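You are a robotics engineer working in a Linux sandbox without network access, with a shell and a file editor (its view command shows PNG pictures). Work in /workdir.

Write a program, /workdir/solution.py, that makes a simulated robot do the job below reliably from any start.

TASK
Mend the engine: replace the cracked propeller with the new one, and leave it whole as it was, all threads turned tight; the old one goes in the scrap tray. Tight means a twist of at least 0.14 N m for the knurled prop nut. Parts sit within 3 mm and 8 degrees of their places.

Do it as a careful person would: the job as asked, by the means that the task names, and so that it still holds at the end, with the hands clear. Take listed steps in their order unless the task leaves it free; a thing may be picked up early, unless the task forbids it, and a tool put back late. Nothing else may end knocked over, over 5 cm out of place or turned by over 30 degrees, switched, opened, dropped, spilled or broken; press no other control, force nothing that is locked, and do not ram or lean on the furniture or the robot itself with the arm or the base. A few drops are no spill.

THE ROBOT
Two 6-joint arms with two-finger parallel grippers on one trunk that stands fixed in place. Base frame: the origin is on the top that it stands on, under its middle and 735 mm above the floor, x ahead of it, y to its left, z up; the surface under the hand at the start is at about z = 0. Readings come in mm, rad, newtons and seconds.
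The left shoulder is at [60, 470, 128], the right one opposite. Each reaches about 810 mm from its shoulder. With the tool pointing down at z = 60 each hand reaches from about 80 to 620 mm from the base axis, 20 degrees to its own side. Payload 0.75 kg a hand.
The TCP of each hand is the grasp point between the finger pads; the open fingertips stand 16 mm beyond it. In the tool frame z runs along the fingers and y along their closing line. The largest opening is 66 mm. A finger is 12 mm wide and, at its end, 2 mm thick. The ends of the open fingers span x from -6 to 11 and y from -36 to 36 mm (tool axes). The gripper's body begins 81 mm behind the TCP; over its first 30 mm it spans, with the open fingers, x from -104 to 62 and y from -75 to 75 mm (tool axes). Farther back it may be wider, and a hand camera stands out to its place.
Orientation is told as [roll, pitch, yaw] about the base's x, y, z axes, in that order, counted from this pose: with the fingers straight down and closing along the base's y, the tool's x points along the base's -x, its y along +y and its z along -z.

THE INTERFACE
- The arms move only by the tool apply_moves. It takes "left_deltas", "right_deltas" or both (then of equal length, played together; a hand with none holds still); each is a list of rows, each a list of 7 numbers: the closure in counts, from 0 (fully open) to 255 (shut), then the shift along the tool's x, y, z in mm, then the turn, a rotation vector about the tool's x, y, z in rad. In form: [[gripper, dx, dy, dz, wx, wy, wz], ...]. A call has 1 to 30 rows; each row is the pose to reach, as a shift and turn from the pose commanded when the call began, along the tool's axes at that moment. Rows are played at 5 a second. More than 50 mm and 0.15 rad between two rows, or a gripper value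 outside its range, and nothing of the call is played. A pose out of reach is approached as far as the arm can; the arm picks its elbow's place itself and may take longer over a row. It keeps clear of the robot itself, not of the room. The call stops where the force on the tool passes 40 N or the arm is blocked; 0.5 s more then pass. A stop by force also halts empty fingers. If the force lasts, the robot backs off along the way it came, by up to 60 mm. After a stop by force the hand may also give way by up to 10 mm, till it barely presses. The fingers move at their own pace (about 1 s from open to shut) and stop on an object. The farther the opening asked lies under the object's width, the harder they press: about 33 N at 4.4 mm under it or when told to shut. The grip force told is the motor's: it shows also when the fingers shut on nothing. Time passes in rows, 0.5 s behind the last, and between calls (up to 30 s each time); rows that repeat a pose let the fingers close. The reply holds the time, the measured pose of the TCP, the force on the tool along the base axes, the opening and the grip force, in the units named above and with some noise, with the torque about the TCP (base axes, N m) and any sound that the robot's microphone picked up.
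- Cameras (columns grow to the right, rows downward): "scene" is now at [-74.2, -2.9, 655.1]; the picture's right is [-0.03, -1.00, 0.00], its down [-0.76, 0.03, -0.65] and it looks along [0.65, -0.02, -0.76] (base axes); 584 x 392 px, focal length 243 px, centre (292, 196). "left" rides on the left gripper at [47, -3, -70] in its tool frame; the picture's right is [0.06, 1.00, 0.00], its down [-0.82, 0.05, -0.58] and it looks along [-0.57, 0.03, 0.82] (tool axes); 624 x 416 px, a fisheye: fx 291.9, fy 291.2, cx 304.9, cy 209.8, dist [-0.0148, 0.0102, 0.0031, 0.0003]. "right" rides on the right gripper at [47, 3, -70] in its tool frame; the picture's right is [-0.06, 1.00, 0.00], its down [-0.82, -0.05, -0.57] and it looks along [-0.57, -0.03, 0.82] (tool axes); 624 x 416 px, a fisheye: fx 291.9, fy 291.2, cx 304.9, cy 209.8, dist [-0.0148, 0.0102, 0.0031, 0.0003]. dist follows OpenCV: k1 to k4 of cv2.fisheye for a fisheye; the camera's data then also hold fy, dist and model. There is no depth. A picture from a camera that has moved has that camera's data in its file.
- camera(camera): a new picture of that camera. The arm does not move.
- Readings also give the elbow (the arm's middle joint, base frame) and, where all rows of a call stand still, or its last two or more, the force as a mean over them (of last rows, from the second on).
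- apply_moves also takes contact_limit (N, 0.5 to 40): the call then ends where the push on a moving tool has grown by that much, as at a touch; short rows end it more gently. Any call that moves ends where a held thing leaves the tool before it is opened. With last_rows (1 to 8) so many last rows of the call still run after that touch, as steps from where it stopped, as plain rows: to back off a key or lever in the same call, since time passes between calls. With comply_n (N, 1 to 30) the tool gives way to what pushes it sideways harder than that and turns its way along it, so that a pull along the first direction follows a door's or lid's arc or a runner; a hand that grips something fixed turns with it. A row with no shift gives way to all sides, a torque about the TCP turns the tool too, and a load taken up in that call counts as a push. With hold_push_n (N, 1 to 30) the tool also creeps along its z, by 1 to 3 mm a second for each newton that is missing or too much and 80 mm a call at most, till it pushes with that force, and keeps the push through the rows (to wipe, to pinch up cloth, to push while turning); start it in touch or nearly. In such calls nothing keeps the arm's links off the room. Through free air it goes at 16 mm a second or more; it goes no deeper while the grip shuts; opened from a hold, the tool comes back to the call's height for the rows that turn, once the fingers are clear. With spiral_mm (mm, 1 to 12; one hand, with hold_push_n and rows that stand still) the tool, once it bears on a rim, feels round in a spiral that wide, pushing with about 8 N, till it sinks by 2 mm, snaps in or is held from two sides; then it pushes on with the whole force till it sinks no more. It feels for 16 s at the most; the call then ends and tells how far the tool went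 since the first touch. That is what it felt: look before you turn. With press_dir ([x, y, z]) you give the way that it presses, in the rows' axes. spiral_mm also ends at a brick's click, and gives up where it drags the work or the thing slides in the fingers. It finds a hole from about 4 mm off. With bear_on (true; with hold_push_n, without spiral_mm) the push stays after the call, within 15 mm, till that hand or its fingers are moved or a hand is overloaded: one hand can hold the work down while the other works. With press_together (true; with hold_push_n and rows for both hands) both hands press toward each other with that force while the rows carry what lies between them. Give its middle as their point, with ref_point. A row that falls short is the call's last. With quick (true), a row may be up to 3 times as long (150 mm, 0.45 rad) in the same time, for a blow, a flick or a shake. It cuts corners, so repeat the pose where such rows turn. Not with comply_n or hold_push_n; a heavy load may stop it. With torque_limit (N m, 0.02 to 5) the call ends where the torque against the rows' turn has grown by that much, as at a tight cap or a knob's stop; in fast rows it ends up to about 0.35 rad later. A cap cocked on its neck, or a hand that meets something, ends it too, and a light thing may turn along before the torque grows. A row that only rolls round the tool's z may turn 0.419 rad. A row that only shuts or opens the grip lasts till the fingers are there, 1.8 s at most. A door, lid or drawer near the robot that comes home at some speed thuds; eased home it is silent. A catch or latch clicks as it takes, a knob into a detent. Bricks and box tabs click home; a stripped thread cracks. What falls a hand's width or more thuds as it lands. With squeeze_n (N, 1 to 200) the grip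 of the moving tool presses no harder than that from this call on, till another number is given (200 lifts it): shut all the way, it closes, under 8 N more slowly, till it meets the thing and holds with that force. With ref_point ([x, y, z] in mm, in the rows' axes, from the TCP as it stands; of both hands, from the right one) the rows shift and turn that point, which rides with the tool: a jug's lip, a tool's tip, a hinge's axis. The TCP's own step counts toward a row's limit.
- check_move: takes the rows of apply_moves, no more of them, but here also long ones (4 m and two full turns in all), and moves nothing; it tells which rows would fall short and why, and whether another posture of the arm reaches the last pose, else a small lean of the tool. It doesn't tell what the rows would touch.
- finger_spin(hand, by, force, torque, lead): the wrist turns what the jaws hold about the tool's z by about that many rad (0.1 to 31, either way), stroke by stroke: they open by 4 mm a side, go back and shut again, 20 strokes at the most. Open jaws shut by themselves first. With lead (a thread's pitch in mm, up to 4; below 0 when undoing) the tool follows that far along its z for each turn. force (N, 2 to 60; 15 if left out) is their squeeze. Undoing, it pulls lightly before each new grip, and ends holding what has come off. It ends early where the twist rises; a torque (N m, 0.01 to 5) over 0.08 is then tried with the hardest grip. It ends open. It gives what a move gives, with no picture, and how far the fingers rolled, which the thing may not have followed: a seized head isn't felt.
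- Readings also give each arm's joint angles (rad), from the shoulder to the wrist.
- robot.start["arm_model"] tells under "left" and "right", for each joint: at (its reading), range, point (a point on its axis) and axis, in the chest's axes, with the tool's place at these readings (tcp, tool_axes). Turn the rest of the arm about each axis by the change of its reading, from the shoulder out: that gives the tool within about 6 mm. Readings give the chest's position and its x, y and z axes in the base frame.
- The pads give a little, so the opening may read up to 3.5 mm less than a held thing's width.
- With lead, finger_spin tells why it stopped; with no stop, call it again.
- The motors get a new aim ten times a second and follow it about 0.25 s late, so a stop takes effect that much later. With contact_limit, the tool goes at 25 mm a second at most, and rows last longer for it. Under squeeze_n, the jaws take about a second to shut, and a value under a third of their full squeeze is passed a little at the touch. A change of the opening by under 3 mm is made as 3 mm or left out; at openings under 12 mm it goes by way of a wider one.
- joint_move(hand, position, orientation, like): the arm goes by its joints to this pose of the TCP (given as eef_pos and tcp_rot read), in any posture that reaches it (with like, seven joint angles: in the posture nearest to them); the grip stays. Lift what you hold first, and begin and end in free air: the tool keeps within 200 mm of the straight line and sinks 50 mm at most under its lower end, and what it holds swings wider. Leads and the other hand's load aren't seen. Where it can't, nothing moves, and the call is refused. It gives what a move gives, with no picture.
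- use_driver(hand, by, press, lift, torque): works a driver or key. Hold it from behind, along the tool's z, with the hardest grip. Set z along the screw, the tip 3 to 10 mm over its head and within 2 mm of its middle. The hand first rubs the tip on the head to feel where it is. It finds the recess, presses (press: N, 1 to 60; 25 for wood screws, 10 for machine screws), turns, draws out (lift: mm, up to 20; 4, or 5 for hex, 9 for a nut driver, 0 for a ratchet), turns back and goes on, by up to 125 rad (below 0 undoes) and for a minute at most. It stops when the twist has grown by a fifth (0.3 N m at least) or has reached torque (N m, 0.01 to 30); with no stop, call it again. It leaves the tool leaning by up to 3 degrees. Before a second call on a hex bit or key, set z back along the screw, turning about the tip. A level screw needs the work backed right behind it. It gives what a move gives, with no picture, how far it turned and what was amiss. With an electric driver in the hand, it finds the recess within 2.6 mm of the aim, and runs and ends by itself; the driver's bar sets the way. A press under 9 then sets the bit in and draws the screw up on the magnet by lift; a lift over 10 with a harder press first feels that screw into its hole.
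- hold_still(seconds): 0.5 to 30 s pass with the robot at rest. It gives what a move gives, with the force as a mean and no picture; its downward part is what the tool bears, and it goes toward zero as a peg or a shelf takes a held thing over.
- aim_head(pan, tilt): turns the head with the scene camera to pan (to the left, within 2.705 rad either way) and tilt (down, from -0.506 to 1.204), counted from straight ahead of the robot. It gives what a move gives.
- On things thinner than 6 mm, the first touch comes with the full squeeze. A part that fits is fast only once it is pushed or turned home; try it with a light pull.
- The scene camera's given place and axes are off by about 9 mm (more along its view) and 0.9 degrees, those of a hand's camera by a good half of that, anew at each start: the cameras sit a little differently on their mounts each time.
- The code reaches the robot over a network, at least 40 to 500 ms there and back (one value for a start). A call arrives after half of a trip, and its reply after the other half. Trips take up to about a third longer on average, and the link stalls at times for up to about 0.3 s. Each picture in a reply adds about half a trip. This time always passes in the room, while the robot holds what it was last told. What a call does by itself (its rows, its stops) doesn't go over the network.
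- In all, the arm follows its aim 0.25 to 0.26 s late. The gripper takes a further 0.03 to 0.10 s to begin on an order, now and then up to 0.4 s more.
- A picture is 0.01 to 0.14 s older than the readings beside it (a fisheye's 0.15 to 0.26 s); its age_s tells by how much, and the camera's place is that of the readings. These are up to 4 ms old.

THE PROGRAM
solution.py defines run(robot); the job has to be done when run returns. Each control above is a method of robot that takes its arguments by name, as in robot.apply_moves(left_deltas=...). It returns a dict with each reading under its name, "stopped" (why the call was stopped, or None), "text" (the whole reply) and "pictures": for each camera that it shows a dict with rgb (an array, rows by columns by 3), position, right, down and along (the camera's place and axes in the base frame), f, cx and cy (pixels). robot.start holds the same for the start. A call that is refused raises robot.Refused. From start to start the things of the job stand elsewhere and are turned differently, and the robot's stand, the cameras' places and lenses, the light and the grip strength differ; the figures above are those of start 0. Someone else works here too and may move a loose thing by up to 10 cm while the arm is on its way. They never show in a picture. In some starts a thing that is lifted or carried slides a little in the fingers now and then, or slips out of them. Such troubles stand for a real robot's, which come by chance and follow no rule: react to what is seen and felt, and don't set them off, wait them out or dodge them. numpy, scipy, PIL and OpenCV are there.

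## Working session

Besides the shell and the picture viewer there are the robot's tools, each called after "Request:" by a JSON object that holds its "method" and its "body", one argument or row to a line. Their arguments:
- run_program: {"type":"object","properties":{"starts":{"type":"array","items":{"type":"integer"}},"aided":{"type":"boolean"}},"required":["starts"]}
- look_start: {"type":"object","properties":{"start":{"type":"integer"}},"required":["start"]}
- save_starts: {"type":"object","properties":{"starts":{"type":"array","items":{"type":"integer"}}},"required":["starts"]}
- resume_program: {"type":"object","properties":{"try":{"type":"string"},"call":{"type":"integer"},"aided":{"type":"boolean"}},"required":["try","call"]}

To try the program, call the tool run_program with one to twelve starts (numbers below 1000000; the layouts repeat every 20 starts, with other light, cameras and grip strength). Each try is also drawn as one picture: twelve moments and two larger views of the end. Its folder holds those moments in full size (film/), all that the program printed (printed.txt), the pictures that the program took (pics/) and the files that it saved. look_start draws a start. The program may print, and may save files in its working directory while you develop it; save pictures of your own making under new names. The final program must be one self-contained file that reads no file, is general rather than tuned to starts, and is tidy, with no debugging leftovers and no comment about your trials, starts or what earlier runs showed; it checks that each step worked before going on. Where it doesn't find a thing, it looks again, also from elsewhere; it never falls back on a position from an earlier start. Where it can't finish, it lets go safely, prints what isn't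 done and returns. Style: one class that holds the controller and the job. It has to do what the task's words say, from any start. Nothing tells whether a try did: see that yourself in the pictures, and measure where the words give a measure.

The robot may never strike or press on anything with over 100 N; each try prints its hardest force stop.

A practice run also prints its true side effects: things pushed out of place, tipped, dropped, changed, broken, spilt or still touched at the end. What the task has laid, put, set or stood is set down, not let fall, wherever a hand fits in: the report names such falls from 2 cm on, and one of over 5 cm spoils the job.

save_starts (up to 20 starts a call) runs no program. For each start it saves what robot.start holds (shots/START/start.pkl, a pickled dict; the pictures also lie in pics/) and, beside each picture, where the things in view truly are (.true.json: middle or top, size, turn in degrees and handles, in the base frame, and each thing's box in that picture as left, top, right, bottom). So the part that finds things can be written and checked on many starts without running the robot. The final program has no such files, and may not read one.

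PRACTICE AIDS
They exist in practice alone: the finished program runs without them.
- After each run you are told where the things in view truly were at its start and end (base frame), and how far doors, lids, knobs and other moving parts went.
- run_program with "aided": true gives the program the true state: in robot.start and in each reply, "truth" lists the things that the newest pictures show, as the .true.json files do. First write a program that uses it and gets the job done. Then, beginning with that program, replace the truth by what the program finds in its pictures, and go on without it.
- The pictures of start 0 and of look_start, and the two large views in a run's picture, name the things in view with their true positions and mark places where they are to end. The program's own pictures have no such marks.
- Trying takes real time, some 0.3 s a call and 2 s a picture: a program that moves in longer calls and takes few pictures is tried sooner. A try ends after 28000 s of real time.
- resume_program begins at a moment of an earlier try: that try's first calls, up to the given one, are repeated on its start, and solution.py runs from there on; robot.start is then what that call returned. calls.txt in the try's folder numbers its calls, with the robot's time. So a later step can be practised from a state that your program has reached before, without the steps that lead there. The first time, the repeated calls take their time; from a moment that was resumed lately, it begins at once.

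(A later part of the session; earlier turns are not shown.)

View /tmp/m.png

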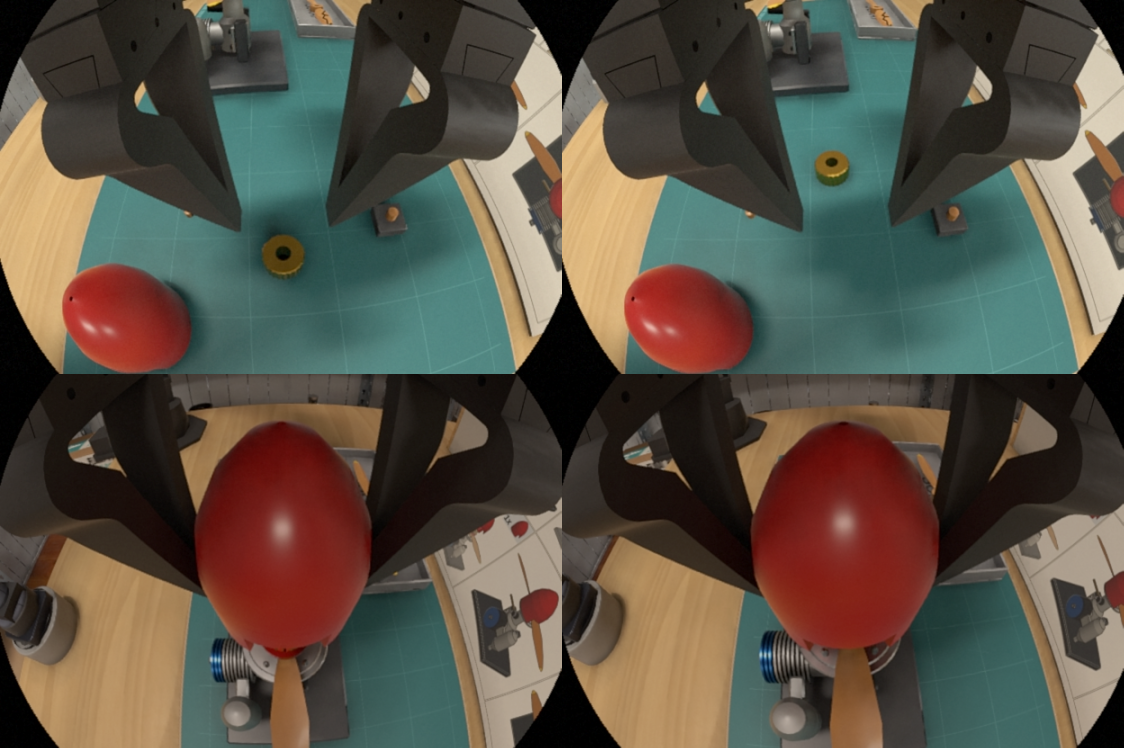

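```bash
cd /workdir; ls; wc -l core.py dev.py
```

```text
__pycache__
cal.py
core.py
core_v1.py
dctl.py
dev.py
dev_list.py
dev_v1.py
dpose.py
drv.sh
dv.py
mont.py
pics
pl.sh
pv.py
runs
shots
solution.py
start0
summ.py
t1.py
t10.py
t11.py
t12.py
t13.py
t14.py
t15.py
t16.py
t17.py
t18.py
t19.py
t2.py
t20.py
t21.py
t22.py
t23.py
t3.py
t4.py
t5.py
t6.py
t7.py
t8.py
t9.py
vw.py
 1228 core.py
   67 dev.py
 1295 total
```

```bash
cd /workdir; sed -n 1,480p core.py
```

```text
"""Replace the cracked propeller of a model engine with a two-armed robot.

All work is planned in the frame of the teal board (origin under its middle, mm).
The outline and grid of its mat give the true pose of a hand camera in every
picture, and the finger outlines give the place of that camera on the hand.
"""
from types import SimpleNamespace as Record

import cv2
import numpy as np
from scipy.spatial.transform import Rotation

HANDS = ("left", "right")
JOINTS = [0, 1, 3, 4, 5, 6]
DOWN = np.diag([-1.0, 1.0, -1.0])
UP = np.array([0.0, 0.0, 1.0])
WIDEST = 66.0
TIP = 16.0

MAT_Z = 12.0
MAT_HALF = np.array([147.0, 347.0])
MAT_GRID = (np.arange(-120, 131, 50) * 294 / 300, np.arange(-325, 326, 50) * 694 / 700)
EDGE_BLEED_PX = 0.35

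# Three outline edges of a finger, two points each: tool x, distance behind the pad, tool z.
FINGER_EDGES = np.array([[[-2.96, 0.15, 12.0], [-19.69, 4.91, -33.0]],
                         [[1.5, -0.05, 16.0], [7.0, -0.05, 16.0]],
                         [[8.19, 2.30, 15.0], [13.31, 12.75, -10.0]]])

# Sections of a blade: radius, half its width, how far its edges lie above and below its middle.
BLADE = [(13, 5.2, 2.6), (25, 7.6, 4.0), (40, 9.6, 3.5), (55, 10.8, 3.2), (70, 10.4, 2.5), (85, 9.2, 1.9),
         (100, 7.0, 1.1), (108, 5.4, 0.8), (114, 1.2, 0.0)]


# Heights above the table, and the way the hands work over the engine.
SHAFT_TOP = 142.0
PILOT_Z = 134.0
TRAY_FLOOR = 16.0
PEG_Z = 20.0
TRANSIT_Z = 200.0
LEAN = 0.52
PITCH = 1.25
STROKE = 1.25 * np.pi
TIGHT = 0.23


class Setback(Exception):
    """A trouble after which the step can be tried again."""


class Failed(Exception):
    """A trouble that ends the job."""


# ---------------------------------------------------------------- geometry

def turn(vector):
    return Rotation.from_rotvec(vector).as_matrix()


def turn_vector(matrix):
    return Rotation.from_matrix(matrix).as_rotvec()


def unit(v):
    return v / np.linalg.norm(v, axis=-1, keepdims=True)


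def skew(v):
    return np.cross(np.eye(3), v)


def upright(yaw):
    """Tool axes with the fingers straight down."""
    return turn(UP * yaw) @ DOWN


def yaw_of(pose):
    """The heading of a part that looks alike after half a turn."""
    return np.arctan(pose[1][1, 0] / (pose[1][0, 0] + 1e-9))


def nearest_rotation(matrix):
    u, _, vt = np.linalg.svd(matrix)
    return u @ vt


def nudged(pose, twist):
    return pose[0] + twist[:3], turn(twist[3:6]) @ pose[1]


def twist_between(a, b):
    return np.r_[b[0] - a[0], turn_vector(b[1] @ a[1].T)]


def compose(a, b):
    return a[0] + a[1] @ b[0], a[1] @ b[1]


def inverse(a):
    return -a[1].T @ a[0], a[1].T


def robust_fit(residuals, x, prior_cov, scale, rounds=5):
    """Gauss-Newton with Cauchy weights and a zero-mean prior; gives x, its covariance, residuals."""
    x = np.array(x, float)
    steps = np.sqrt(np.diag(prior_cov)) * 1e-3
    prior = np.linalg.inv(prior_cov)
    for _ in range(rounds):
        r = residuals(x)
        jac = np.stack([(residuals(x + s) - r) / s.max() for s in np.diag(steps)], 1)
        weight = 1 / (scale ** 2 + r ** 2)
        cov = np.linalg.inv(jac.T @ (jac * weight[:, None]) + prior)
        x -= cov @ (jac.T @ (weight * r) + prior @ x)
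    return x, cov, residuals(x)


def arm_geometry(model, chest):
    return Record(at=np.array(model["at"])[JOINTS], points=np.array(model["point"])[JOINTS] + chest,
                  axes=unit(np.array(model["axis"])[JOINTS]), range=np.array(model["range"])[JOINTS],
                  tool=(np.array(model["tcp"]) + chest, nearest_rotation(np.array(model["tool_axes"]).T)))


def forward(arm, q):
    """Tool pose, Jacobian and joint places at the joint angles q."""
    link, axes, points = (np.zeros(3), np.eye(3)), [], []
    for axis, point, angle in zip(arm.axes, arm.points, q - arm.at):
        axes.append(link[1] @ axis)
        points.append(link[1] @ point + link[0])
        rot = turn(axis * angle)
        link = compose(link, (point - rot @ point, rot))
    tool = compose(link, arm.tool)
    axes, points = np.array(axes), np.array(points)
    return tool, np.vstack([np.cross(axes, tool[0] - points).T, axes.T]), points


def joints_for(arm, pose, q):
    q = np.array(q, float)
    scale = np.array([1, 1, 1, 200, 200, 200.0])
    for _ in range(40):
        tool, jac, _ = forward(arm, q)
        jac = jac * scale[:, None]
        step = np.linalg.solve(jac.T @ jac + 25 * np.eye(6), jac.T @ (twist_between(tool, pose) * scale))
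        q += step * min(1, 0.25 / (np.abs(step).max() + 1e-12))
        q[2] = max(q[2], arm.range[2, 0])
        if np.abs(step).max() < 1e-4:
            break
    return q


# ---------------------------------------------------------------- cameras

def view_of(picture):
    axes = nearest_rotation(np.array([picture["right"], picture["down"], picture["along"]]).T)
    return Record(rgb=np.ascontiguousarray(picture["rgb"]), pose=(np.array(picture["position"], float), axes),
                  focal=np.array([picture["f"], picture.get("fy", picture["f"])]),
                  centre=np.array([picture["cx"], picture["cy"]]), dist=picture.get("dist"), fingers=())


def placed(view, pose):
    return Record(**{**vars(view), "pose": pose})


def lens_gain(view, angle):
    a2 = angle * angle
    k = view.dist
    return 1 + a2 * (k[0] + a2 * (k[1] + a2 * (k[2] + a2 * k[3])))


def project(view, points):
    q = (np.asarray(points, float) - view.pose[0]) @ view.pose[1]
    if view.dist is None:
        return view.centre + view.focal * q[..., :2] / q[..., 2:]
    r = np.hypot(q[..., 0], q[..., 1]) + 1e-9
    angle = np.arctan2(r, q[..., 2])
    return view.centre + view.focal * q[..., :2] * (angle * lens_gain(view, angle) / r)[..., None]


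def camera_rays(view, pixels):
    m = (np.asarray(pixels, float) - view.centre) / view.focal
    if view.dist is None:
        return unit(np.concatenate([m, np.ones_like(m[..., :1])], -1))
    bent = np.linalg.norm(m, axis=-1, keepdims=True) + 1e-9
    angle = bent
    for _ in range(5):
        angle = bent / lens_gain(view, angle)
    return np.concatenate([m * np.sin(angle) / bent, np.cos(angle)], -1)


def on_level(view, pixels, z):
    rays = camera_rays(view, pixels) @ view.pose[1].T
    return view.pose[0] + rays * ((z - view.pose[0][2]) / np.minimum(rays[..., 2], -1e-3))[..., None]


def sample(image, pixels):
    flat = pixels.reshape(len(pixels), -1, 2).astype(np.float32)
    values = cv2.remap(image, flat[..., 0], flat[..., 1], cv2.INTER_LINEAR)
    return values.reshape(pixels.shape[:-1] + image.shape[2:])


def colours(view):
    """Masks of the colours that matter, judged by ratios so that brightness does not count."""
    if not hasattr(view, "masks"):
        r, g, b = np.moveaxis(cv2.GaussianBlur(view.rgb, (0, 0), 1.0).astype(np.float32) + 4, 2, 0)
        view.masks = Record(teal=(g > 1.12 * r) & (g > 0.72 * b) & (b > 0.6 * g) & (g > 22),
                            wood=(r > 1.08 * g) & (r < 1.9 * g) & (g > 1.05 * b) & (r > 60),
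                            red=(r > 2.2 * g) & (r > 2.0 * b) & (r > 45))
    return view.masks


def morph(mask, operation, size):
    return cv2.morphologyEx(mask.astype(np.uint8), operation, np.ones((size, size), np.uint8)) > 0


def step_place(slope, offsets, peak):
    """Sub-sample place of a step from the top half of the slope's peak."""
    near = np.abs(np.arange(len(slope)) - peak) <= 6
    weight = np.clip(slope - 0.5 * slope[peak], 0, None) * near
    return weight @ offsets / weight.sum()


# ---------------------------------------------------------------- the mat as a calibration target

def line_errors(view, pose, rays, lines):
    """Pixel distances of rays from mat lines, each given as (axis, coordinate)."""
    world = rays @ pose[1].T
    axis = lines[:, 0].astype(int)
    across, drop = lines[:, 1] - pose[0][axis], pose[0][2] - MAT_Z
    return view.focal[0] * (world[np.arange(len(axis)), axis] * drop + world[:, 2] * across) / np.hypot(across, drop)


def outline_fit(view, pose_of, cov):
    """Pull the camera onto the mat's outline from some centimetres off."""
    masks = colours(view)
    teal = morph(masks.teal, cv2.MORPH_OPEN, 5)
    rim = teal & ~morph(teal, cv2.MORPH_ERODE, 3) & morph(masks.wood, cv2.MORPH_DILATE, 7)
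    pixels = np.argwhere(rim)[::2, ::-1].astype(float)
    rays = camera_rays(view, pixels)
    sides = np.array([(axis, sign * MAT_HALF[axis]) for axis in (0, 1) for sign in (1, -1)])
    x = np.zeros(len(cov))
    for gate, scale in ((55, 24), (45, 14), (30, 8), (18, 4), (8, 2), (5, 1.5)):
        pose = pose_of(x)
        points = on_level(placed(view, pose), pixels, MAT_Z)
        gaps = np.abs(points[:, [0, 0, 1, 1]] - sides[:, 1])
        stretch = np.maximum(1, ((points - pose[0]) ** 2).sum(1) / (350 * pose[0][2]))
        near = (gaps.min(1) < gate * stretch) & (np.abs(points[:, :2]) < MAT_HALF + 2 * gate).all(1)
        lines = sides[gaps.argmin(1)][near]
        x, _, _ = robust_fit(lambda x: line_errors(view, pose_of(x), rays[near], lines), x, cov / 4, scale, 3)
    return x


def mat_strips(view, image, pieces, half_width, half_length):
    across = np.linspace(-half_width, half_width, 41)
    along = np.linspace(-half_length, half_length, 25)
    a, b = np.broadcast_arrays(pieces[:, 1, None, None] + across[:, None], pieces[:, 2, None, None] + along)
    first = pieces[:, 0, None, None] == 0
    points = np.stack([np.where(first, a, b), np.where(first, b, a), np.full_like(a, MAT_Z)], -1)
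    return sample(image, project(view, points)), across, along


def mat_marks(view, reach):
    """Measure the grid lines and the outline near where they are expected; gives rays and lines."""
    masks = colours(view)
    if not hasattr(view, "mat_layers"):
        rgb = view.rgb.astype(np.float32)
        grey = np.log(rgb @ np.float32([0.35, 0.45, 0.2]) + 8)
        ridge = cv2.GaussianBlur(grey, (0, 0), 0.9) - cv2.GaussianBlur(grey, (0, 0), 2.5)
        view.mat_layers = np.dstack([ridge, morph(masks.teal, cv2.MORPH_ERODE, 7), rgb[..., 0],
                                     masks.wood * 1.0 - masks.teal]).astype(np.float32)
    found = []
    pieces = np.array([(axis, at, mid) for axis in (0, 1) for at in MAT_GRID[axis]
                       for mid in (MAT_GRID[1 - axis][1:] + MAT_GRID[1 - axis][:-1]) / 2])
    strips, across, along = mat_strips(view, view.mat_layers, pieces, reach, 22)
    for (axis, at, mid), strip in zip(pieces, strips):
        clear = strip[..., 1].min(0) > 0.99
        if clear.sum() < 10:
            continue
        profile = strip[:, clear, 0].mean(1)
        k = profile.argmax()
        if 2 <= k < len(across) - 2 and profile[k] > 0.003:
            shift = (profile[k - 2] - profile[k + 2]) / (profile[k - 2] - 2 * profile[k] + profile[k + 2] - 1e-9)
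            found.append((axis, at, mid + along[clear].mean(), across[k] + shift * (across[1] - across[0])))
    pieces = np.array([(axis, sign * MAT_HALF[axis], mid) for axis in (0, 1) for sign in (1, -1)
                       for mid in np.arange(22 - MAT_HALF[1 - axis], MAT_HALF[1 - axis] - 20, 25)])
    strips, across, _ = mat_strips(view, view.mat_layers, pieces, reach + 3, 12)
    for (axis, at, mid), strip in zip(pieces, strips):
        profile = strip.mean(1)[::int(np.sign(at))]
        slope = np.gradient(profile[:, 2])
        k = slope.argmax()
        if profile[:3, 3].mean() < -0.95 and profile[-3:, 3].mean() > 0.9 and 3 <= k < len(across) - 3:
            drop = view.pose[0][2] - MAT_Z
            side, far = at - view.pose[0][int(axis)], mid - view.pose[0][1 - int(axis)]
            mm_per_px = np.sqrt(side ** 2 + far ** 2 + drop ** 2) * np.hypot(side, drop) / drop / view.focal[0]
            found.append((axis, at, mid, np.sign(at) * (step_place(slope, across, k) + EDGE_BLEED_PX * mm_per_px)))
    axis, at, mid, off = np.array(found).reshape(-1, 4).T
    points = np.c_[np.where(axis == 0, at + off, mid), np.where(axis == 0, mid, at + off), np.full_like(at, MAT_Z)]
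    return unit((points - view.pose[0]) @ view.pose[1]), np.c_[axis, at]


def mat_fit(view, pose_of, cov, x):
    """Refine the camera on grid and outline; gives x, its covariance and how well it is supported."""
    for reach in (8, 5, 3.5):
        rays, lines = mat_marks(placed(view, pose_of(x)), reach)
        x, fitted, errors = robust_fit(lambda x: line_errors(view, pose_of(x), rays, lines), x, cov, reach / 10)
    good = np.abs(errors) < 0.4
    distinct = [len(np.unique(lines[good & (lines[:, 0] == axis), 1])) for axis in (0, 1)]
    support = good.sum() if min(distinct) >= 2 and good.sum() > 0.6 * len(good) else 0
    return x, fitted, support


# ---------------------------------------------------------------- the fingers as a calibration target

def finger_lines(opening):
    for side in (1, -1):
        for number, edge in enumerate(FINGER_EDGES):
            a, b = (edge + [0, opening / 2, 0]) * [1, side, 1]
            yield a, b, np.array([1.0, 0, 0] if number == 2 else [0, -side, 0]), 5 if number == 1 else 14


def finger_marks(view, opening, reach):
    """Rays to the finger outlines near where they are expected, with the ends of each one's edge."""
    image = cv2.GaussianBlur(view.rgb.astype(np.float32), (0, 0), 0.7)
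    offsets = np.arange(-reach - 3, reach + 3.01, 0.5)
    found = []
    for a, b, outward, count in finger_lines(opening):
        points = np.linspace(a, b, count)
        pixels = project(view, points)
        along = unit(project(view, points + (b - a) * 0.01) - pixels)
        normal = along[:, ::-1] * [1, -1]
        normal *= np.sign(((project(view, points + outward) - pixels) * normal).sum())
        grid = (pixels[:, None, None] + offsets[:, None, None] * normal[:, None, None]
                + np.arange(-2, 3)[:, None] * along[:, None, None])
        for pixel, way, profile in zip(pixels, normal, sample(image, grid).mean(2).max(2)):
            slope = np.gradient(profile)
            k = 6 + (slope / (profile + 10))[6:-6].argmax()
            if slope[k] > 2.5 and profile[k - 6] < 85:
                k += slope[k - 2:k + 3].argmax() - 2
                found.append(np.r_[camera_rays(view, pixel + way * step_place(slope, offsets, k)), a, b])
    return np.array(found).reshape(-1, 9)


def finger_planes(mount, opening):
    """For each finger the outward normals, in camera axes, of the planes through its outline edges."""
    normals = []
    for a, b, outward, _ in finger_lines(opening):
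        normal = unit(np.cross(a - mount[0], b - mount[0]))
        normals.append(normal * np.sign(normal @ outward) @ mount[1])
    return np.reshape(normals, (2, 3, 3))


def mount_fit(views, nominal):
    """The camera's true pose in the tool frame from (view, opening) pairs, and its support."""
    cov = np.diag(np.r_[[4.5] * 3, [0.007] * 3] ** 2)

    def errors(x, marks):
        place, axes = nudged(nominal, x)
        normals = unit(np.cross(marks[:, 3:6] - place, marks[:, 6:] - place))
        return views[0][0].focal[0] * ((marks[:, :3] @ axes.T) * normals).sum(1)

    best = (nominal, 0)
    for shift in [np.zeros(3), *(8 * np.eye(3)), *(-8 * np.eye(3))]:
        x = np.r_[shift, np.zeros(3)]
        for reach in (28, 14, 7, 4, 3):
            marks = np.vstack([finger_marks(placed(view, nudged(nominal, x)), opening, reach)
                               for view, opening in views])
            x, _, left_over = robust_fit(lambda x: errors(x, marks), x, cov, reach / 8)
        support = (np.abs(left_over) < 0.4).sum() / (66 * len(views))
        if support > best[1]:
            best = (nudged(nominal, x), support)
        if support > 0.7:
            break
    return best


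# ---------------------------------------------------------------- finding parts by their outlines

def lathe(*profile):
    """Points on a round solid from (radius, height) pairs."""
    a = np.linspace(0, 2 * np.pi, 60, endpoint=False)
    return np.vstack([np.c_[r * np.cos(a), r * np.sin(a), np.full_like(a, z)] for r, z in profile])


def slab(half_x, half_y, bottom, top):
    return np.array([(x, y, z) for x in (-half_x, half_x) for y in (-half_y, half_y) for z in (bottom, top)], float)


def propeller_solids():
    return [lathe((12.5, -0.3), (12.5, 11.9)),
            *(np.array([(side * edge * half, side * r, 6.4 - edge * dip) for r, half, dip in BLADE for edge in (1, -1)])
              for side in (1, -1))]


def cone_solids():
    dome = [(28 * (1 - s ** 1.75) ** 0.68, 25.3 + 42.8 * s) for s in np.sin(np.linspace(0, np.pi / 2, 14))]
    a = np.linspace(-0.92, 0.92, 20)
    skirt = 28 * np.c_[np.cos(a), np.sin(a), 0 * a]
    return [np.vstack([lathe((28, 17.7), *dome), skirt, -skirt])]


def make_part(name, solids, tint, waist, oblong=False, floor=MAT_Z, **more):
    return Record(name=name, solids=solids, tint=tint, waist=waist, oblong=oblong, floor=floor,
                  pose=None, mounted=False, **more)


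def tints(view):
    """Masks of the parts' colours by hue and saturation."""
    if not hasattr(view, "tints"):
        view.soft = cv2.GaussianBlur(view.rgb.astype(np.float32), (0, 0), 0.75)
        hue, saturation, value = np.moveaxis(cv2.cvtColor(view.soft + 1, cv2.COLOR_RGB2HSV), 2, 0)

        def band(low, high, least):
            return ((hue - low) % 360 < high - low) & (saturation > least) & (value > 14)

        teal = band(140, 215, 0.17)
        view.tints = {"teal": teal, "red": band(-25, 14, 0.3), "orange": band(17, 58, 0.38),
                      "brass": band(30, 135, 0.36), "grey": ~teal & (saturation < 0.3)}
    return view.tints


def in_sight(view, pixels, margin=2):
    """Which pixels lie in the picture and clear of the fingers."""
    rays = camera_rays(view, np.clip(pixels, 0, view.rgb.shape[1::-1]))
    seen = ((pixels > margin) & (pixels < np.array(view.rgb.shape[1::-1]) - 1 - margin)).all(-1) & (rays[..., 2] > 0.5)
    for planes in view.fingers:
        seen &= (rays @ planes.T).max(-1) > 0.012
    return seen


def silhouette(view, cloud):
    """Evenly spaced points on the outline of a convex cloud, with the outline's direction at each."""
    rays = cloud - view.pose[0]
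    ahead = unit(rays.mean(0))
    flat = (rays / (rays @ ahead)[:, None]) @ np.linalg.svd(ahead[None])[2][1:].T
    corners = cloud[cv2.convexHull(np.float32(1000 * flat), returnPoints=False).ravel()]
    sides = np.roll(corners, -1, 0) - corners
    pixels = project(view, corners)
    run = np.r_[0, np.linalg.norm(np.roll(pixels, -1, 0) - pixels, axis=1).cumsum()]
    at = np.interp(np.arange(0, run[-1] - 1e-3, max(3, run[-1] / 120)), run, np.arange(len(run)))
    side = at.astype(int)
    return corners[side] + sides[side] * (at - side)[:, None], unit(sides[side])


def outline_marks(view, shape, reach):
    """Rays to a shape's outline near where it is expected, each with a point and direction of its edge."""
    masks, found, count = tints(view), [], 0
    offsets = np.arange(-reach - 4, reach + 4.01, 0.5)
    for cloud in shape.solids:
        points, along = silhouette(view, cloud)
        pixels = project(view, points)
        shown = in_sight(view, pixels, 6)
        if not shown.any():
            continue
        count += shown.sum()
        points, along, pixels = points[shown], along[shown], pixels[shown]
        tangent = unit(project(view, points + 0.1 * along) - pixels)
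        normal = tangent[:, ::-1] * [1, -1]
        outward = project(view, points + 0.01 * (points - cloud.mean(0))) - pixels
        normal *= np.sign((outward * normal).sum(1, keepdims=True))
        grid = (pixels[:, None, None] + offsets[:, None, None] * normal[:, None, None]
                + np.arange(-1, 2)[:, None] * tangent[:, None, None])
        slopes = np.gradient(sample(view.soft, grid).mean(2), axis=1)
        if shape.tint == "bright":
            slopes, gates = np.clip(-slopes.mean(2), 0, None), 1
        else:
            slopes = np.linalg.norm(slopes, axis=2)
            inside = sample(np.float32(masks[shape.tint]), grid).mean(2)
            gates = np.array([np.correlate(row, [1] * 6 + [0] * 5 + [-1] * 6) > 4.2 for row in inside])
        for k, score in enumerate(gates * slopes[:, 8:-8] / (1 + (offsets[8:-8] / reach) ** 2)):
            if score.max() > (2 if shape.tint == "bright" else 1):
                pixel = pixels[k] + normal[k] * step_place(slopes[k], offsets, 8 + score.argmax())
                found.append(np.r_[camera_rays(view, pixel), points[k], along[k]])
    return np.array(found).reshape(-1, 9), count


def shape_fit(view, shape, guess, slack, reaches=(12, 7, 4, 3)):
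    """Fit a shape's pose to its outline; gives the pose and the share of the outline that agrees."""
    def camera(x):
        return compose(inverse(nudged(guess, x)), view.pose)

    def errors(x):
```

```bash
cd /workdir; sed -n 480,860p core.py
```

```text
    def errors(x):
        place, axes = camera(x)
        return view.focal[0] * ((marks[:, :3] @ axes.T) * unit(np.cross(marks[:, 3:6] - place, marks[:, 6:]))).sum(1)

    x = np.zeros(6)
    tints(view)
    for reach in reaches:
        marks, count = outline_marks(placed(view, camera(x)), shape, reach)
        if len(marks) < 10:
            return guess, 0.0
        x, _, left_over = robust_fit(errors, x, np.diag(np.square(slack) + 1e-10), reach / 6, 3)
    return nudged(guess, x), (np.abs(left_over) < 1.2).sum() / max(count, 30)


def covers_mat(view, shape, pose):
    """Whether bare mat shows where the shape would be."""
    view = placed(view, compose(inverse(pose), view.pose))
    middle = shape.solids[0].mean(0)
    pixels = project(view, middle + 0.85 * (silhouette(view, shape.solids[0])[0] - middle))
    return (sample(np.float32(tints(view)["teal"]), pixels) * in_sight(view, pixels)).mean() > 0.06


def likely_places(view, part, z, cell=2.0):
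    """Poses at which a part that stands at the height z best matches the patches of its colour."""
    xs, ys = np.arange(-260, 261, cell), np.arange(-440, 441, cell)
    x, y = np.meshgrid(xs, ys)
    pixels = project(view, np.stack([x, y, np.full_like(x, z + part.waist)], -1))
    evidence = np.float32((2 * sample(np.float32(tints(view)[part.tint]), pixels) - 1) * in_sight(view, pixels))
    half = int(max(np.linalg.norm(cloud[:, :2], axis=1).max() for cloud in part.solids) / cell) + 8
    yaws = np.arange(-np.pi / 2, np.pi / 2, np.pi / 45) if part.oblong else [yaw_of(part.pose) if part.pose else 0.0]
    scores = []
    for yaw in yaws:
        footprint = np.zeros((2 * half + 1,) * 2, np.uint8)
        for cloud in part.solids:
            corners = (cloud @ turn(UP * yaw).T)[:, :2] / cell + half
            cv2.fillConvexPoly(footprint, cv2.convexHull(np.int32(corners.round())), 1)
        inner = footprint & ~morph(footprint, cv2.MORPH_ERODE, 15)
        around = morph(footprint, cv2.MORPH_DILATE, 11) & ~morph(footprint, cv2.MORPH_DILATE, 3)
        template = np.float32(inner / inner.sum() - around / around.sum())
        scores.append(cv2.filter2D(evidence, -1, template, borderType=cv2.BORDER_CONSTANT))
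    best, which = np.max(scores, 0), np.argmax(scores, 0)
    best[(np.abs(x) > MAT_HALF[0] - 8) | (np.abs(y) > MAT_HALF[1] - 8)] = 0
    for _ in range(4):
        k = np.unravel_index(best.argmax(), best.shape)
        if best[k] > 0.6:
            yield np.array([x[k], y[k], z]), turn(UP * yaws[which[k]])
        best[np.hypot(x - x[k], y - y[k]) < 25] = 0


class EngineJob:
    """Controller for both arms, and the repair itself."""

    def __init__(self, robot):
        self.robot = robot
        self.now = robot.start
        self.board = (np.zeros(3), np.eye(3))
        chest = np.array(robot.start["chest position"])
        self.hands = {}
        for name in HANDS:
            hand = self.hands[name] = Record(name=name, grip=0, holding=None, hold=None, drag=5.0, pressed=0.0, finger_views=[])
            hand.arm = arm_geometry(robot.start["arm_model"][name], chest)
            hand.command = self.reading(hand)
            hand.nominal = hand.mount = compose(inverse(hand.command), view_of(robot.start["pictures"][name]).pose)
            hand.error = np.zeros(25)
            hand.error_cov = np.diag(np.r_[[0.02] * 6, [0.01] * 4, [5.0] * 3, [0.02] * 3,
                                           12, 12, 0.02, [0.5] * 3, [0.002] * 3] ** 2)
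            hand.last_seen = hand.command
        self.left, self.right = self.hands.values()
        self.overview = None
        self.stand = make_part("engine", [slab(54.4, 74.4, 8, 11)], "grey", 11, True)
        self.tray = make_part("scrap tray", [slab(42, 136, 0, 23)], "grey", 20, True)
        self.backplate = make_part("backplate", [lathe((27.9, -1.5), (27.9, 0.1))], "bright", 0, seat=106.0)
        self.cone = make_part("spinner cone", cone_solids(), "red", 25, seat=106.0,
                              width=56.0, height=68.0, wide=66.0, grasp=(2.0, 10.5), spot=(-80, -280))
        self.nut = make_part("prop nut", [lathe((11.45, 0.7), (11.45, 12.4))], "brass", 10, seat=126.0,
                             width=23.0, height=13.0, wide=35.0, grasp=(0.0, 8.0), spot=(0, -230))
        self.washer = make_part("washer", [lathe((14.25, 0), (14.25, 5))], "red", 5, seat=121.0,
                                width=29.0, height=5.0, wide=41.0, grasp=(3.0, 3.5), spot=(0, -290))
        self.old, self.new = (make_part(age + " propeller", propeller_solids(), "orange", 7, True, PEG_Z, seat=109.0,
                                        width=25.0, height=12.0, wide=39.0, grasp=(3.0, 7.0), spot=(40, -220))
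                              for age in ("cracked", "new"))
        for part in (self.cone, self.nut, self.washer, self.old):
            part.mounted = True

    # ------------------------------------------------------------ where the hands truly are

    def reading(self, hand):
        axes = Rotation.from_euler("xyz", self.now[hand.name + "_tcp_rot"]).as_matrix() @ DOWN
        return np.array(self.now[hand.name + "_eef_pos"], float), axes

    def joints(self, hand):
        return np.array(self.now[hand.name + "_joint angles"])[JOINTS]

    def opening(self, hand):
        return self.now[hand.name + "_opening"]

    def error_terms(self, hand, pose):
        """How joint offsets, sag, wrist offsets, the board's place and a local rest shift the tool."""
        _, jac, points = forward(hand.arm, joints_for(hand.arm, pose, self.joints(hand)))
        sag = [jac[:, joint] * np.cross(jac[3:, joint], load - points[joint])[2] / 300
               for joint, load in ((1, points[2]), (1, points[4]), (2, points[4]), (4, pose[0]))]
        wrist = np.kron(np.eye(2), turn(UP * np.arctan2(*(points[4] - points[0])[1::-1])))
        board = np.eye(6)[:, [0, 1, 5]]
        board[:3, 2] = np.cross(UP, pose[0] - self.board[0])
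        terms = np.hstack([jac, np.array(sag).T, wrist, board, np.eye(6)])
        return np.kron(np.eye(2), self.board[1].T) @ terms

    def true_pose(self, hand, pose=None):
        """The tool's pose in the board frame for a pose as read (the present one by default)."""
        pose = self.reading(hand) if pose is None else pose
        return nudged(compose(inverse(self.board), pose), self.error_terms(hand, pose) @ hand.error)

    def as_read(self, hand, target):
        pose = compose(self.board, target)
        for _ in range(2):
            pose = compose(self.board, nudged(target, -self.error_terms(hand, pose) @ hand.error))
        return pose

    def find_board(self, view):
        """Place the board frame from a scene picture; false if the mat does not show."""
        teal = morph(morph(colours(view).teal, cv2.MORPH_OPEN, 3), cv2.MORPH_CLOSE, 9)
        count, labels, stats, _ = cv2.connectedComponentsWithStats(teal.astype(np.uint8))
        if count < 2 or stats[1:, cv2.CC_STAT_AREA].max() < 1500:
            return False
        pixels = np.argwhere(labels == 1 + stats[1:, cv2.CC_STAT_AREA].argmax())[:, ::-1]
        corners = cv2.boxPoints(cv2.minAreaRect(on_level(view, pixels, MAT_Z)[:, :2].astype(np.float32)))
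        short, long = sorted((corners[1] - corners[0], corners[2] - corners[1]), key=np.linalg.norm)
        if np.abs(np.linalg.norm([short, long], axis=1) / (2 * MAT_HALF) - 1).max() > 0.12:
            return False
        self.board = np.r_[corners.mean(0), 0.0], turn(UP * np.arctan(-long[0] / long[1]))
        return True

    def calibrate_mount(self, hand, view):
        hand.finger_views.append((view, self.opening(hand)))
        hand.mount, support = mount_fit(hand.finger_views, hand.nominal)
        return support > 0.5

    def locate(self, hand, view):
        """Give the view its true pose and learn the arm's errors from it; view.sure tells if that held."""
        reading = self.reading(hand)
        moved = twist_between(hand.last_seen, reading)
        way = np.linalg.norm(moved[:3]) + 60 * np.linalg.norm(moved[3:])
        hand.error_cov[-6:, -6:] += np.diag(np.r_[[0.3] * 3, [0.0012] * 3] ** 2) * (1 + way / 40)
        hand.last_seen = reading
        terms = self.error_terms(hand, reading)
        expected = self.true_pose(hand)
        cov = terms @ hand.error_cov @ terms.T

        def pose_of(x):
            return compose(nudged(expected, x), hand.mount)

        x, fitted, support = mat_fit(view, pose_of, cov, np.zeros(6))
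        if support < 40 or np.trace(cov[3:, 3:]) > 0.02 ** 2:
            wide = cov + np.diag(np.r_[[4.0] * 3, [0.02] * 3] ** 2)
            other = mat_fit(view, pose_of, cov, outline_fit(view, pose_of, wide))
            if other[2] > support:
                x, fitted, support = other
        view.support, view.surprise = support, x
        view.sure = support >= 12
        if view.sure:
            gain = hand.error_cov @ terms.T @ np.linalg.inv(cov)
            hand.error += gain @ x
            hand.error_cov -= gain @ (cov - fitted) @ gain.T
        view.tool = self.true_pose(hand)
        view.pose = compose(view.tool, hand.mount)
        view.fingers = finger_planes(hand.mount, self.opening(hand))
        return view

    def picture(self, camera):
        return view_of(self.robot.camera(camera=camera)["pictures"][camera])

    def look(self, hand):
        return self.locate(hand, self.picture(hand.name))

    # ------------------------------------------------------------ where the things are

    def on_shaft(self, z):
        return np.r_[self.stand.pose[0][:2], z], turn(UP * yaw_of(self.stand.pose))

    def see_engine(self, view):
        """Place the engine by its base plate, and its shaft by the cone or the backplate."""
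        crown = self.cone if self.cone.mounted else self.backplate

        def settle_on(guess):
            pose, support = shape_fit(view, crown, (np.r_[guess[0][:2], crown.seat], guess[1]),
                                      [2, 2, 0, 0, 0, 0], (7, 4, 3, 2.5))
            centred = np.r_[pose[0][:2], MAT_Z], guess[1]
            plate, agreed = shape_fit(view, self.stand, centred, [0.7, 0.7, 0, 0, 0, 0.06])
            if support < 0.33 or agreed < 0.12 or covers_mat(view, self.stand, plate):
                return False
            self.stand.pose = centred[0], (plate if agreed > 0.3 else guess)[1]
            return True

        if self.stand.pose and settle_on(self.stand.pose):
            return True
        return any(settle_on(shape_fit(view, self.stand, guess, [8, 8, 0, 0, 0, 0.08])[0])
                   for guess in likely_places(view, self.stand, MAT_Z))

    def see_mounted(self, part, view, z):
        """Measure a part on the shaft at about the height z."""
        fits = [shape_fit(view, part, nudged(self.on_shaft(z), np.r_[0, 0, 0, 0, 0, yaw]),
                          [0.6, 0.6, 4, 0, 0, 0.1 * part.oblong])
                for yaw in ((0, 0.15, -0.15) if part.oblong else (0,))]
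        pose, support = max(fits, key=lambda fit: fit[1])
        if support < 0.35 or np.linalg.norm(pose[0][:2] - self.stand.pose[0][:2]) > 2.5:
            return False
        part.pose = pose
        return True

    def see_loose(self, part, view):
        """Measure a thing on the mat, near its last place or anywhere else."""
        def fit(guess):
            pose, support = shape_fit(view, part, guess, [8, 8, 4 * (part.floor > MAT_Z), 0, 0, 0.08 * part.oblong])
            wrong = covers_mat(view, part, pose) if part is self.tray else part is self.new and self.in_tray(pose)
            return pose, 0 if wrong else support

        enough = 0.25 if part is self.tray else 0.5
        pose, support = fit(part.pose) if part.pose else (None, 0)
        if support < enough:
            pose, support = max(map(fit, likely_places(view, part, part.floor)), key=lambda f: f[1], default=(None, 0))
            enough = max(enough, 0.4)
        if support >= enough:
            part.pose = pose
        return support >= enough

    def see(self, part, view):
        if not view.sure:
            return False
        if part is self.stand:
            return self.see_engine(view)
        if part.mounted:
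            return self.see_engine(view) and self.see_mounted(part, view, part.pose[0][2] if part.pose else part.seat)
        return self.see_loose(part, view)

    def see_held(self, hand, view):
        """Measure how the held part sits between the fingers."""
        near = Record(**{**vars(view), "pose": hand.mount, "fingers": ()})
        best = (hand.hold, 0.0)
        for x, z in ((0, 0), (5, 4), (-5, 4), (5, -5), (-5, -5), (0, 10)):
            guess = nudged(hand.hold, np.r_[x, -hand.hold[0][1] * 0.5, z, 0, 0, 0])
            fit = shape_fit(near, hand.holding, guess, [6, 1, 6, 0.015, 0.06, 0.03], (24, 14, 8, 4, 3))
            best = max(best, fit, key=lambda f: f[1])
            if best[1] > 0.5:
                break
        if best[1] < 0.3:
            raise Setback("cannot make out the %s in the fingers" % hand.holding.name)
        hand.hold = best[0]

    def in_tray(self, pose):
        return bool(self.tray.pose) and (np.abs(compose(inverse(self.tray.pose), pose)[0][:2]) < (40, 130)).all()

    def lookouts(self, hand, part):
        """Tool poses from which to look for a thing: over its last place first, then over the whole mat."""
        side = 1 if hand is self.left else -1
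        known = self.stand.pose if part.mounted else part.pose
        if known:
            yield np.r_[known[0][:2] + [0, 45 * side], TRANSIT_Z + 20], self.working_axes(hand)
        for x, y, yaw in ((-30, 130, np.pi / 2), (60, 200, np.pi / 2), (-70, 260, np.pi / 2),
                          (-40, 100, 0), (-40, 250, 0)):
            yield np.array([x, y * side, TRANSIT_Z + 45]), upright(yaw)

    def find(self, hand, part):
        """Look for a thing from where the hand is, then from elsewhere."""
        if self.see(part, self.look(hand)):
            return
        for place, axes in self.lookouts(hand, part):
            self.travel(hand, place, axes)
            if self.see(part, self.look(hand)):
                return
        raise Failed("the %s is not to be seen" % part.name)

    def free_spot(self, part):
        """A bare place on the mat where the right hand can put a part down and fetch it."""
        view = self.overview
        spots = np.array([(x, y, MAT_Z) for x in range(-100, 101, 10) for y in range(-310, -60, 10)], float)
        pixels = project(view, spots[:, None] + np.vstack([lathe((r, 0)) for r in range(4, int(part.width / 2) + 22, 6)]))
        bare = (sample(np.float32(tints(view)["teal"]), pixels) * in_sight(view, pixels)).mean(1) > 0.995
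        for other in (self.cone, self.nut, self.washer):
            if other is not part and not other.mounted and other.pose:
                bare &= np.linalg.norm(spots - other.pose[0], axis=1) > (part.width + other.width) / 2 + 34
        for spot in sorted(spots[bare], key=lambda spot: np.linalg.norm(spot[:2] - part.spot)):
            tool = spot + UP * TIP, self.working_axes(self.right)
            if self.clears_engine(tool) and self.reaches(self.right, tool):
                return spot
        raise Failed("there is no free place for the %s" % part.name)

    def clears_engine(self, tool):
        """Whether the gripper's body and fingers stay off the engine and its blades."""
        engine = np.vstack([lathe((80, 10), (80, 50), (70, 90), (30, 130), (0, 160)),
                            np.linspace([0, -114, 108], [0, 114, 108], 20)])
        points = (engine @ self.stand.pose[1].T + self.stand.pose[0] - tool[0]) @ tool[1]
        body = ((points > [-118, -88, -250]) & (points < [76, 88, -66])).all(1)
        return not (body | (np.abs(points) < [30, 50, 90]).all(1)).any()

    def reaches(self, hand, tool):
        pose = self.as_read(hand, tool)
        q = joints_for(hand.arm, pose, self.joints(hand))
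        within = ((q >= hand.arm.range[:, 0]) & (q <= hand.arm.range[:, 1])).all()
        return within and np.linalg.norm(forward(hand.arm, q)[0][0] - pose[0]) < 1

    # ------------------------------------------------------------ moving

    def send(self, hand, rows, **options):
        """Play rows of shifts and turns; gives why the call was stopped, or None."""
        rows = [[hand.grip, *map(float, row)] for row in rows]
        self.now = self.robot.apply_moves(**{hand.name + "_deltas": rows}, **options)
        stopped, last = self.now["stopped"], np.array(rows[-1][1:])
        hand.command = self.reading(hand) if stopped else compose(hand.command, (last[:3], turn(last[3:])))
        if hand.holding and self.opening(hand) < hand.holding.width - 10:
            part, hand.holding = hand.holding, None
            part.pose = None
            raise Setback("the %s slipped out of the fingers" % part.name)
        return stopped

    def play(self, hand, goal, step=30.0):
        """Move the command along a straight line to a pose as read."""
        while True:
            shift = hand.command[1].T @ (goal[0] - hand.command[0])
            spin = turn_vector(hand.command[1].T @ goal[1])
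            count = int(max(1, np.ceil(np.linalg.norm(shift) / step), np.ceil(np.linalg.norm(spin) / 0.13)))
            shares = np.arange(1, min(count, 29) + 1) / count
            stopped = self.send(hand, np.r_[shares, shares[-1]][:, None] * np.r_[shift, spin])
            if stopped:
                raise Setback("the %s arm was stopped: %s" % (hand.name, stopped))
            if count <= 29:
                return

    def move(self, hand, place, axes):
        self.play(hand, self.as_read(hand, (np.array(place, float), axes)), 20.0 if hand.holding else 30.0)

    def nudge(self, hand, shift, spin=(0, 0, 0)):
        """Shift and turn the command by a little, along the board's axes."""
        self.play(hand, nudged(hand.command, np.r_[self.board[1] @ shift, self.board[1] @ spin]), 4.0)

    def roll(self, hand, angle, pace=0.4, **options):
        """Roll the hand about its own axis, clockwise as seen from behind."""
        count = int(np.ceil(abs(angle) / pace))
        return self.send(hand, [[0, 0, 0, 0, 0, angle * min(i / count, 1)] for i in range(1, count + 2)], **options)

    def set_grip(self, hand, opening):
        hand.grip = int(round(255 * (1 - opening / WIDEST)))
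        self.send(hand, np.zeros((4, 6)))
        return self.opening(hand)

    def working_axes(self, hand, yaw=0.0):
        """Tool axes that close across blades at this yaw; the left hand leans to reach the shaft."""
        return turn(UP * yaw) @ turn([-LEAN * (hand is self.left), 0, 0]) @ upright(np.pi / 2)

    def travel(self, hand, place, axes):
        """Go to a tool pose by a way above the engine."""
        here, now_axes = self.true_pose(hand)
        if np.linalg.norm(here[:2] - place[:2]) > 25 or np.linalg.norm(turn_vector(axes @ now_axes.T)) > 0.2:
            if here[2] < TRANSIT_Z - 20:
                self.move(hand, np.r_[here[:2], TRANSIT_Z], now_axes)
            self.move(hand, np.r_[place[:2], max(place[2], TRANSIT_Z)], axes)
            if place[2] >= TRANSIT_Z:
                return
        self.move(hand, place, axes)

    def point_of(self, hand, point):
        place, axes = self.true_pose(hand)
        return place + axes @ point

    def steer(self, hand, point, goal, axes, rise, gain=0.5):
        """One step of the command: up or down by rise, and toward the goal's vertical and the wanted axes."""
        spin = turn_vector(axes @ self.true_pose(hand)[1].T)
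        self.nudge(hand, np.r_[gain * (goal - self.point_of(hand, point))[:2], rise],
                   0.5 * spin * (np.linalg.norm(spin) > 0.012))

    def lower(self, hand, point, goal, axes, touch=None, push=3.0):
        """Lower a point of the tool to the goal in corrected steps; false if it came to rest on something.

        The joints' friction shows as a force too, so a rest counts only from the height touch down.
        """
        touch = goal[2] + 4 if touch is None else touch
        free, ahead = [], 0.0
        for _ in range(70):
            z = self.point_of(hand, point)[2]
            if z < goal[2] + 1:
                return True
            stride = np.clip(0.25 * (z - max(touch, goal[2])), 2, 7)
```

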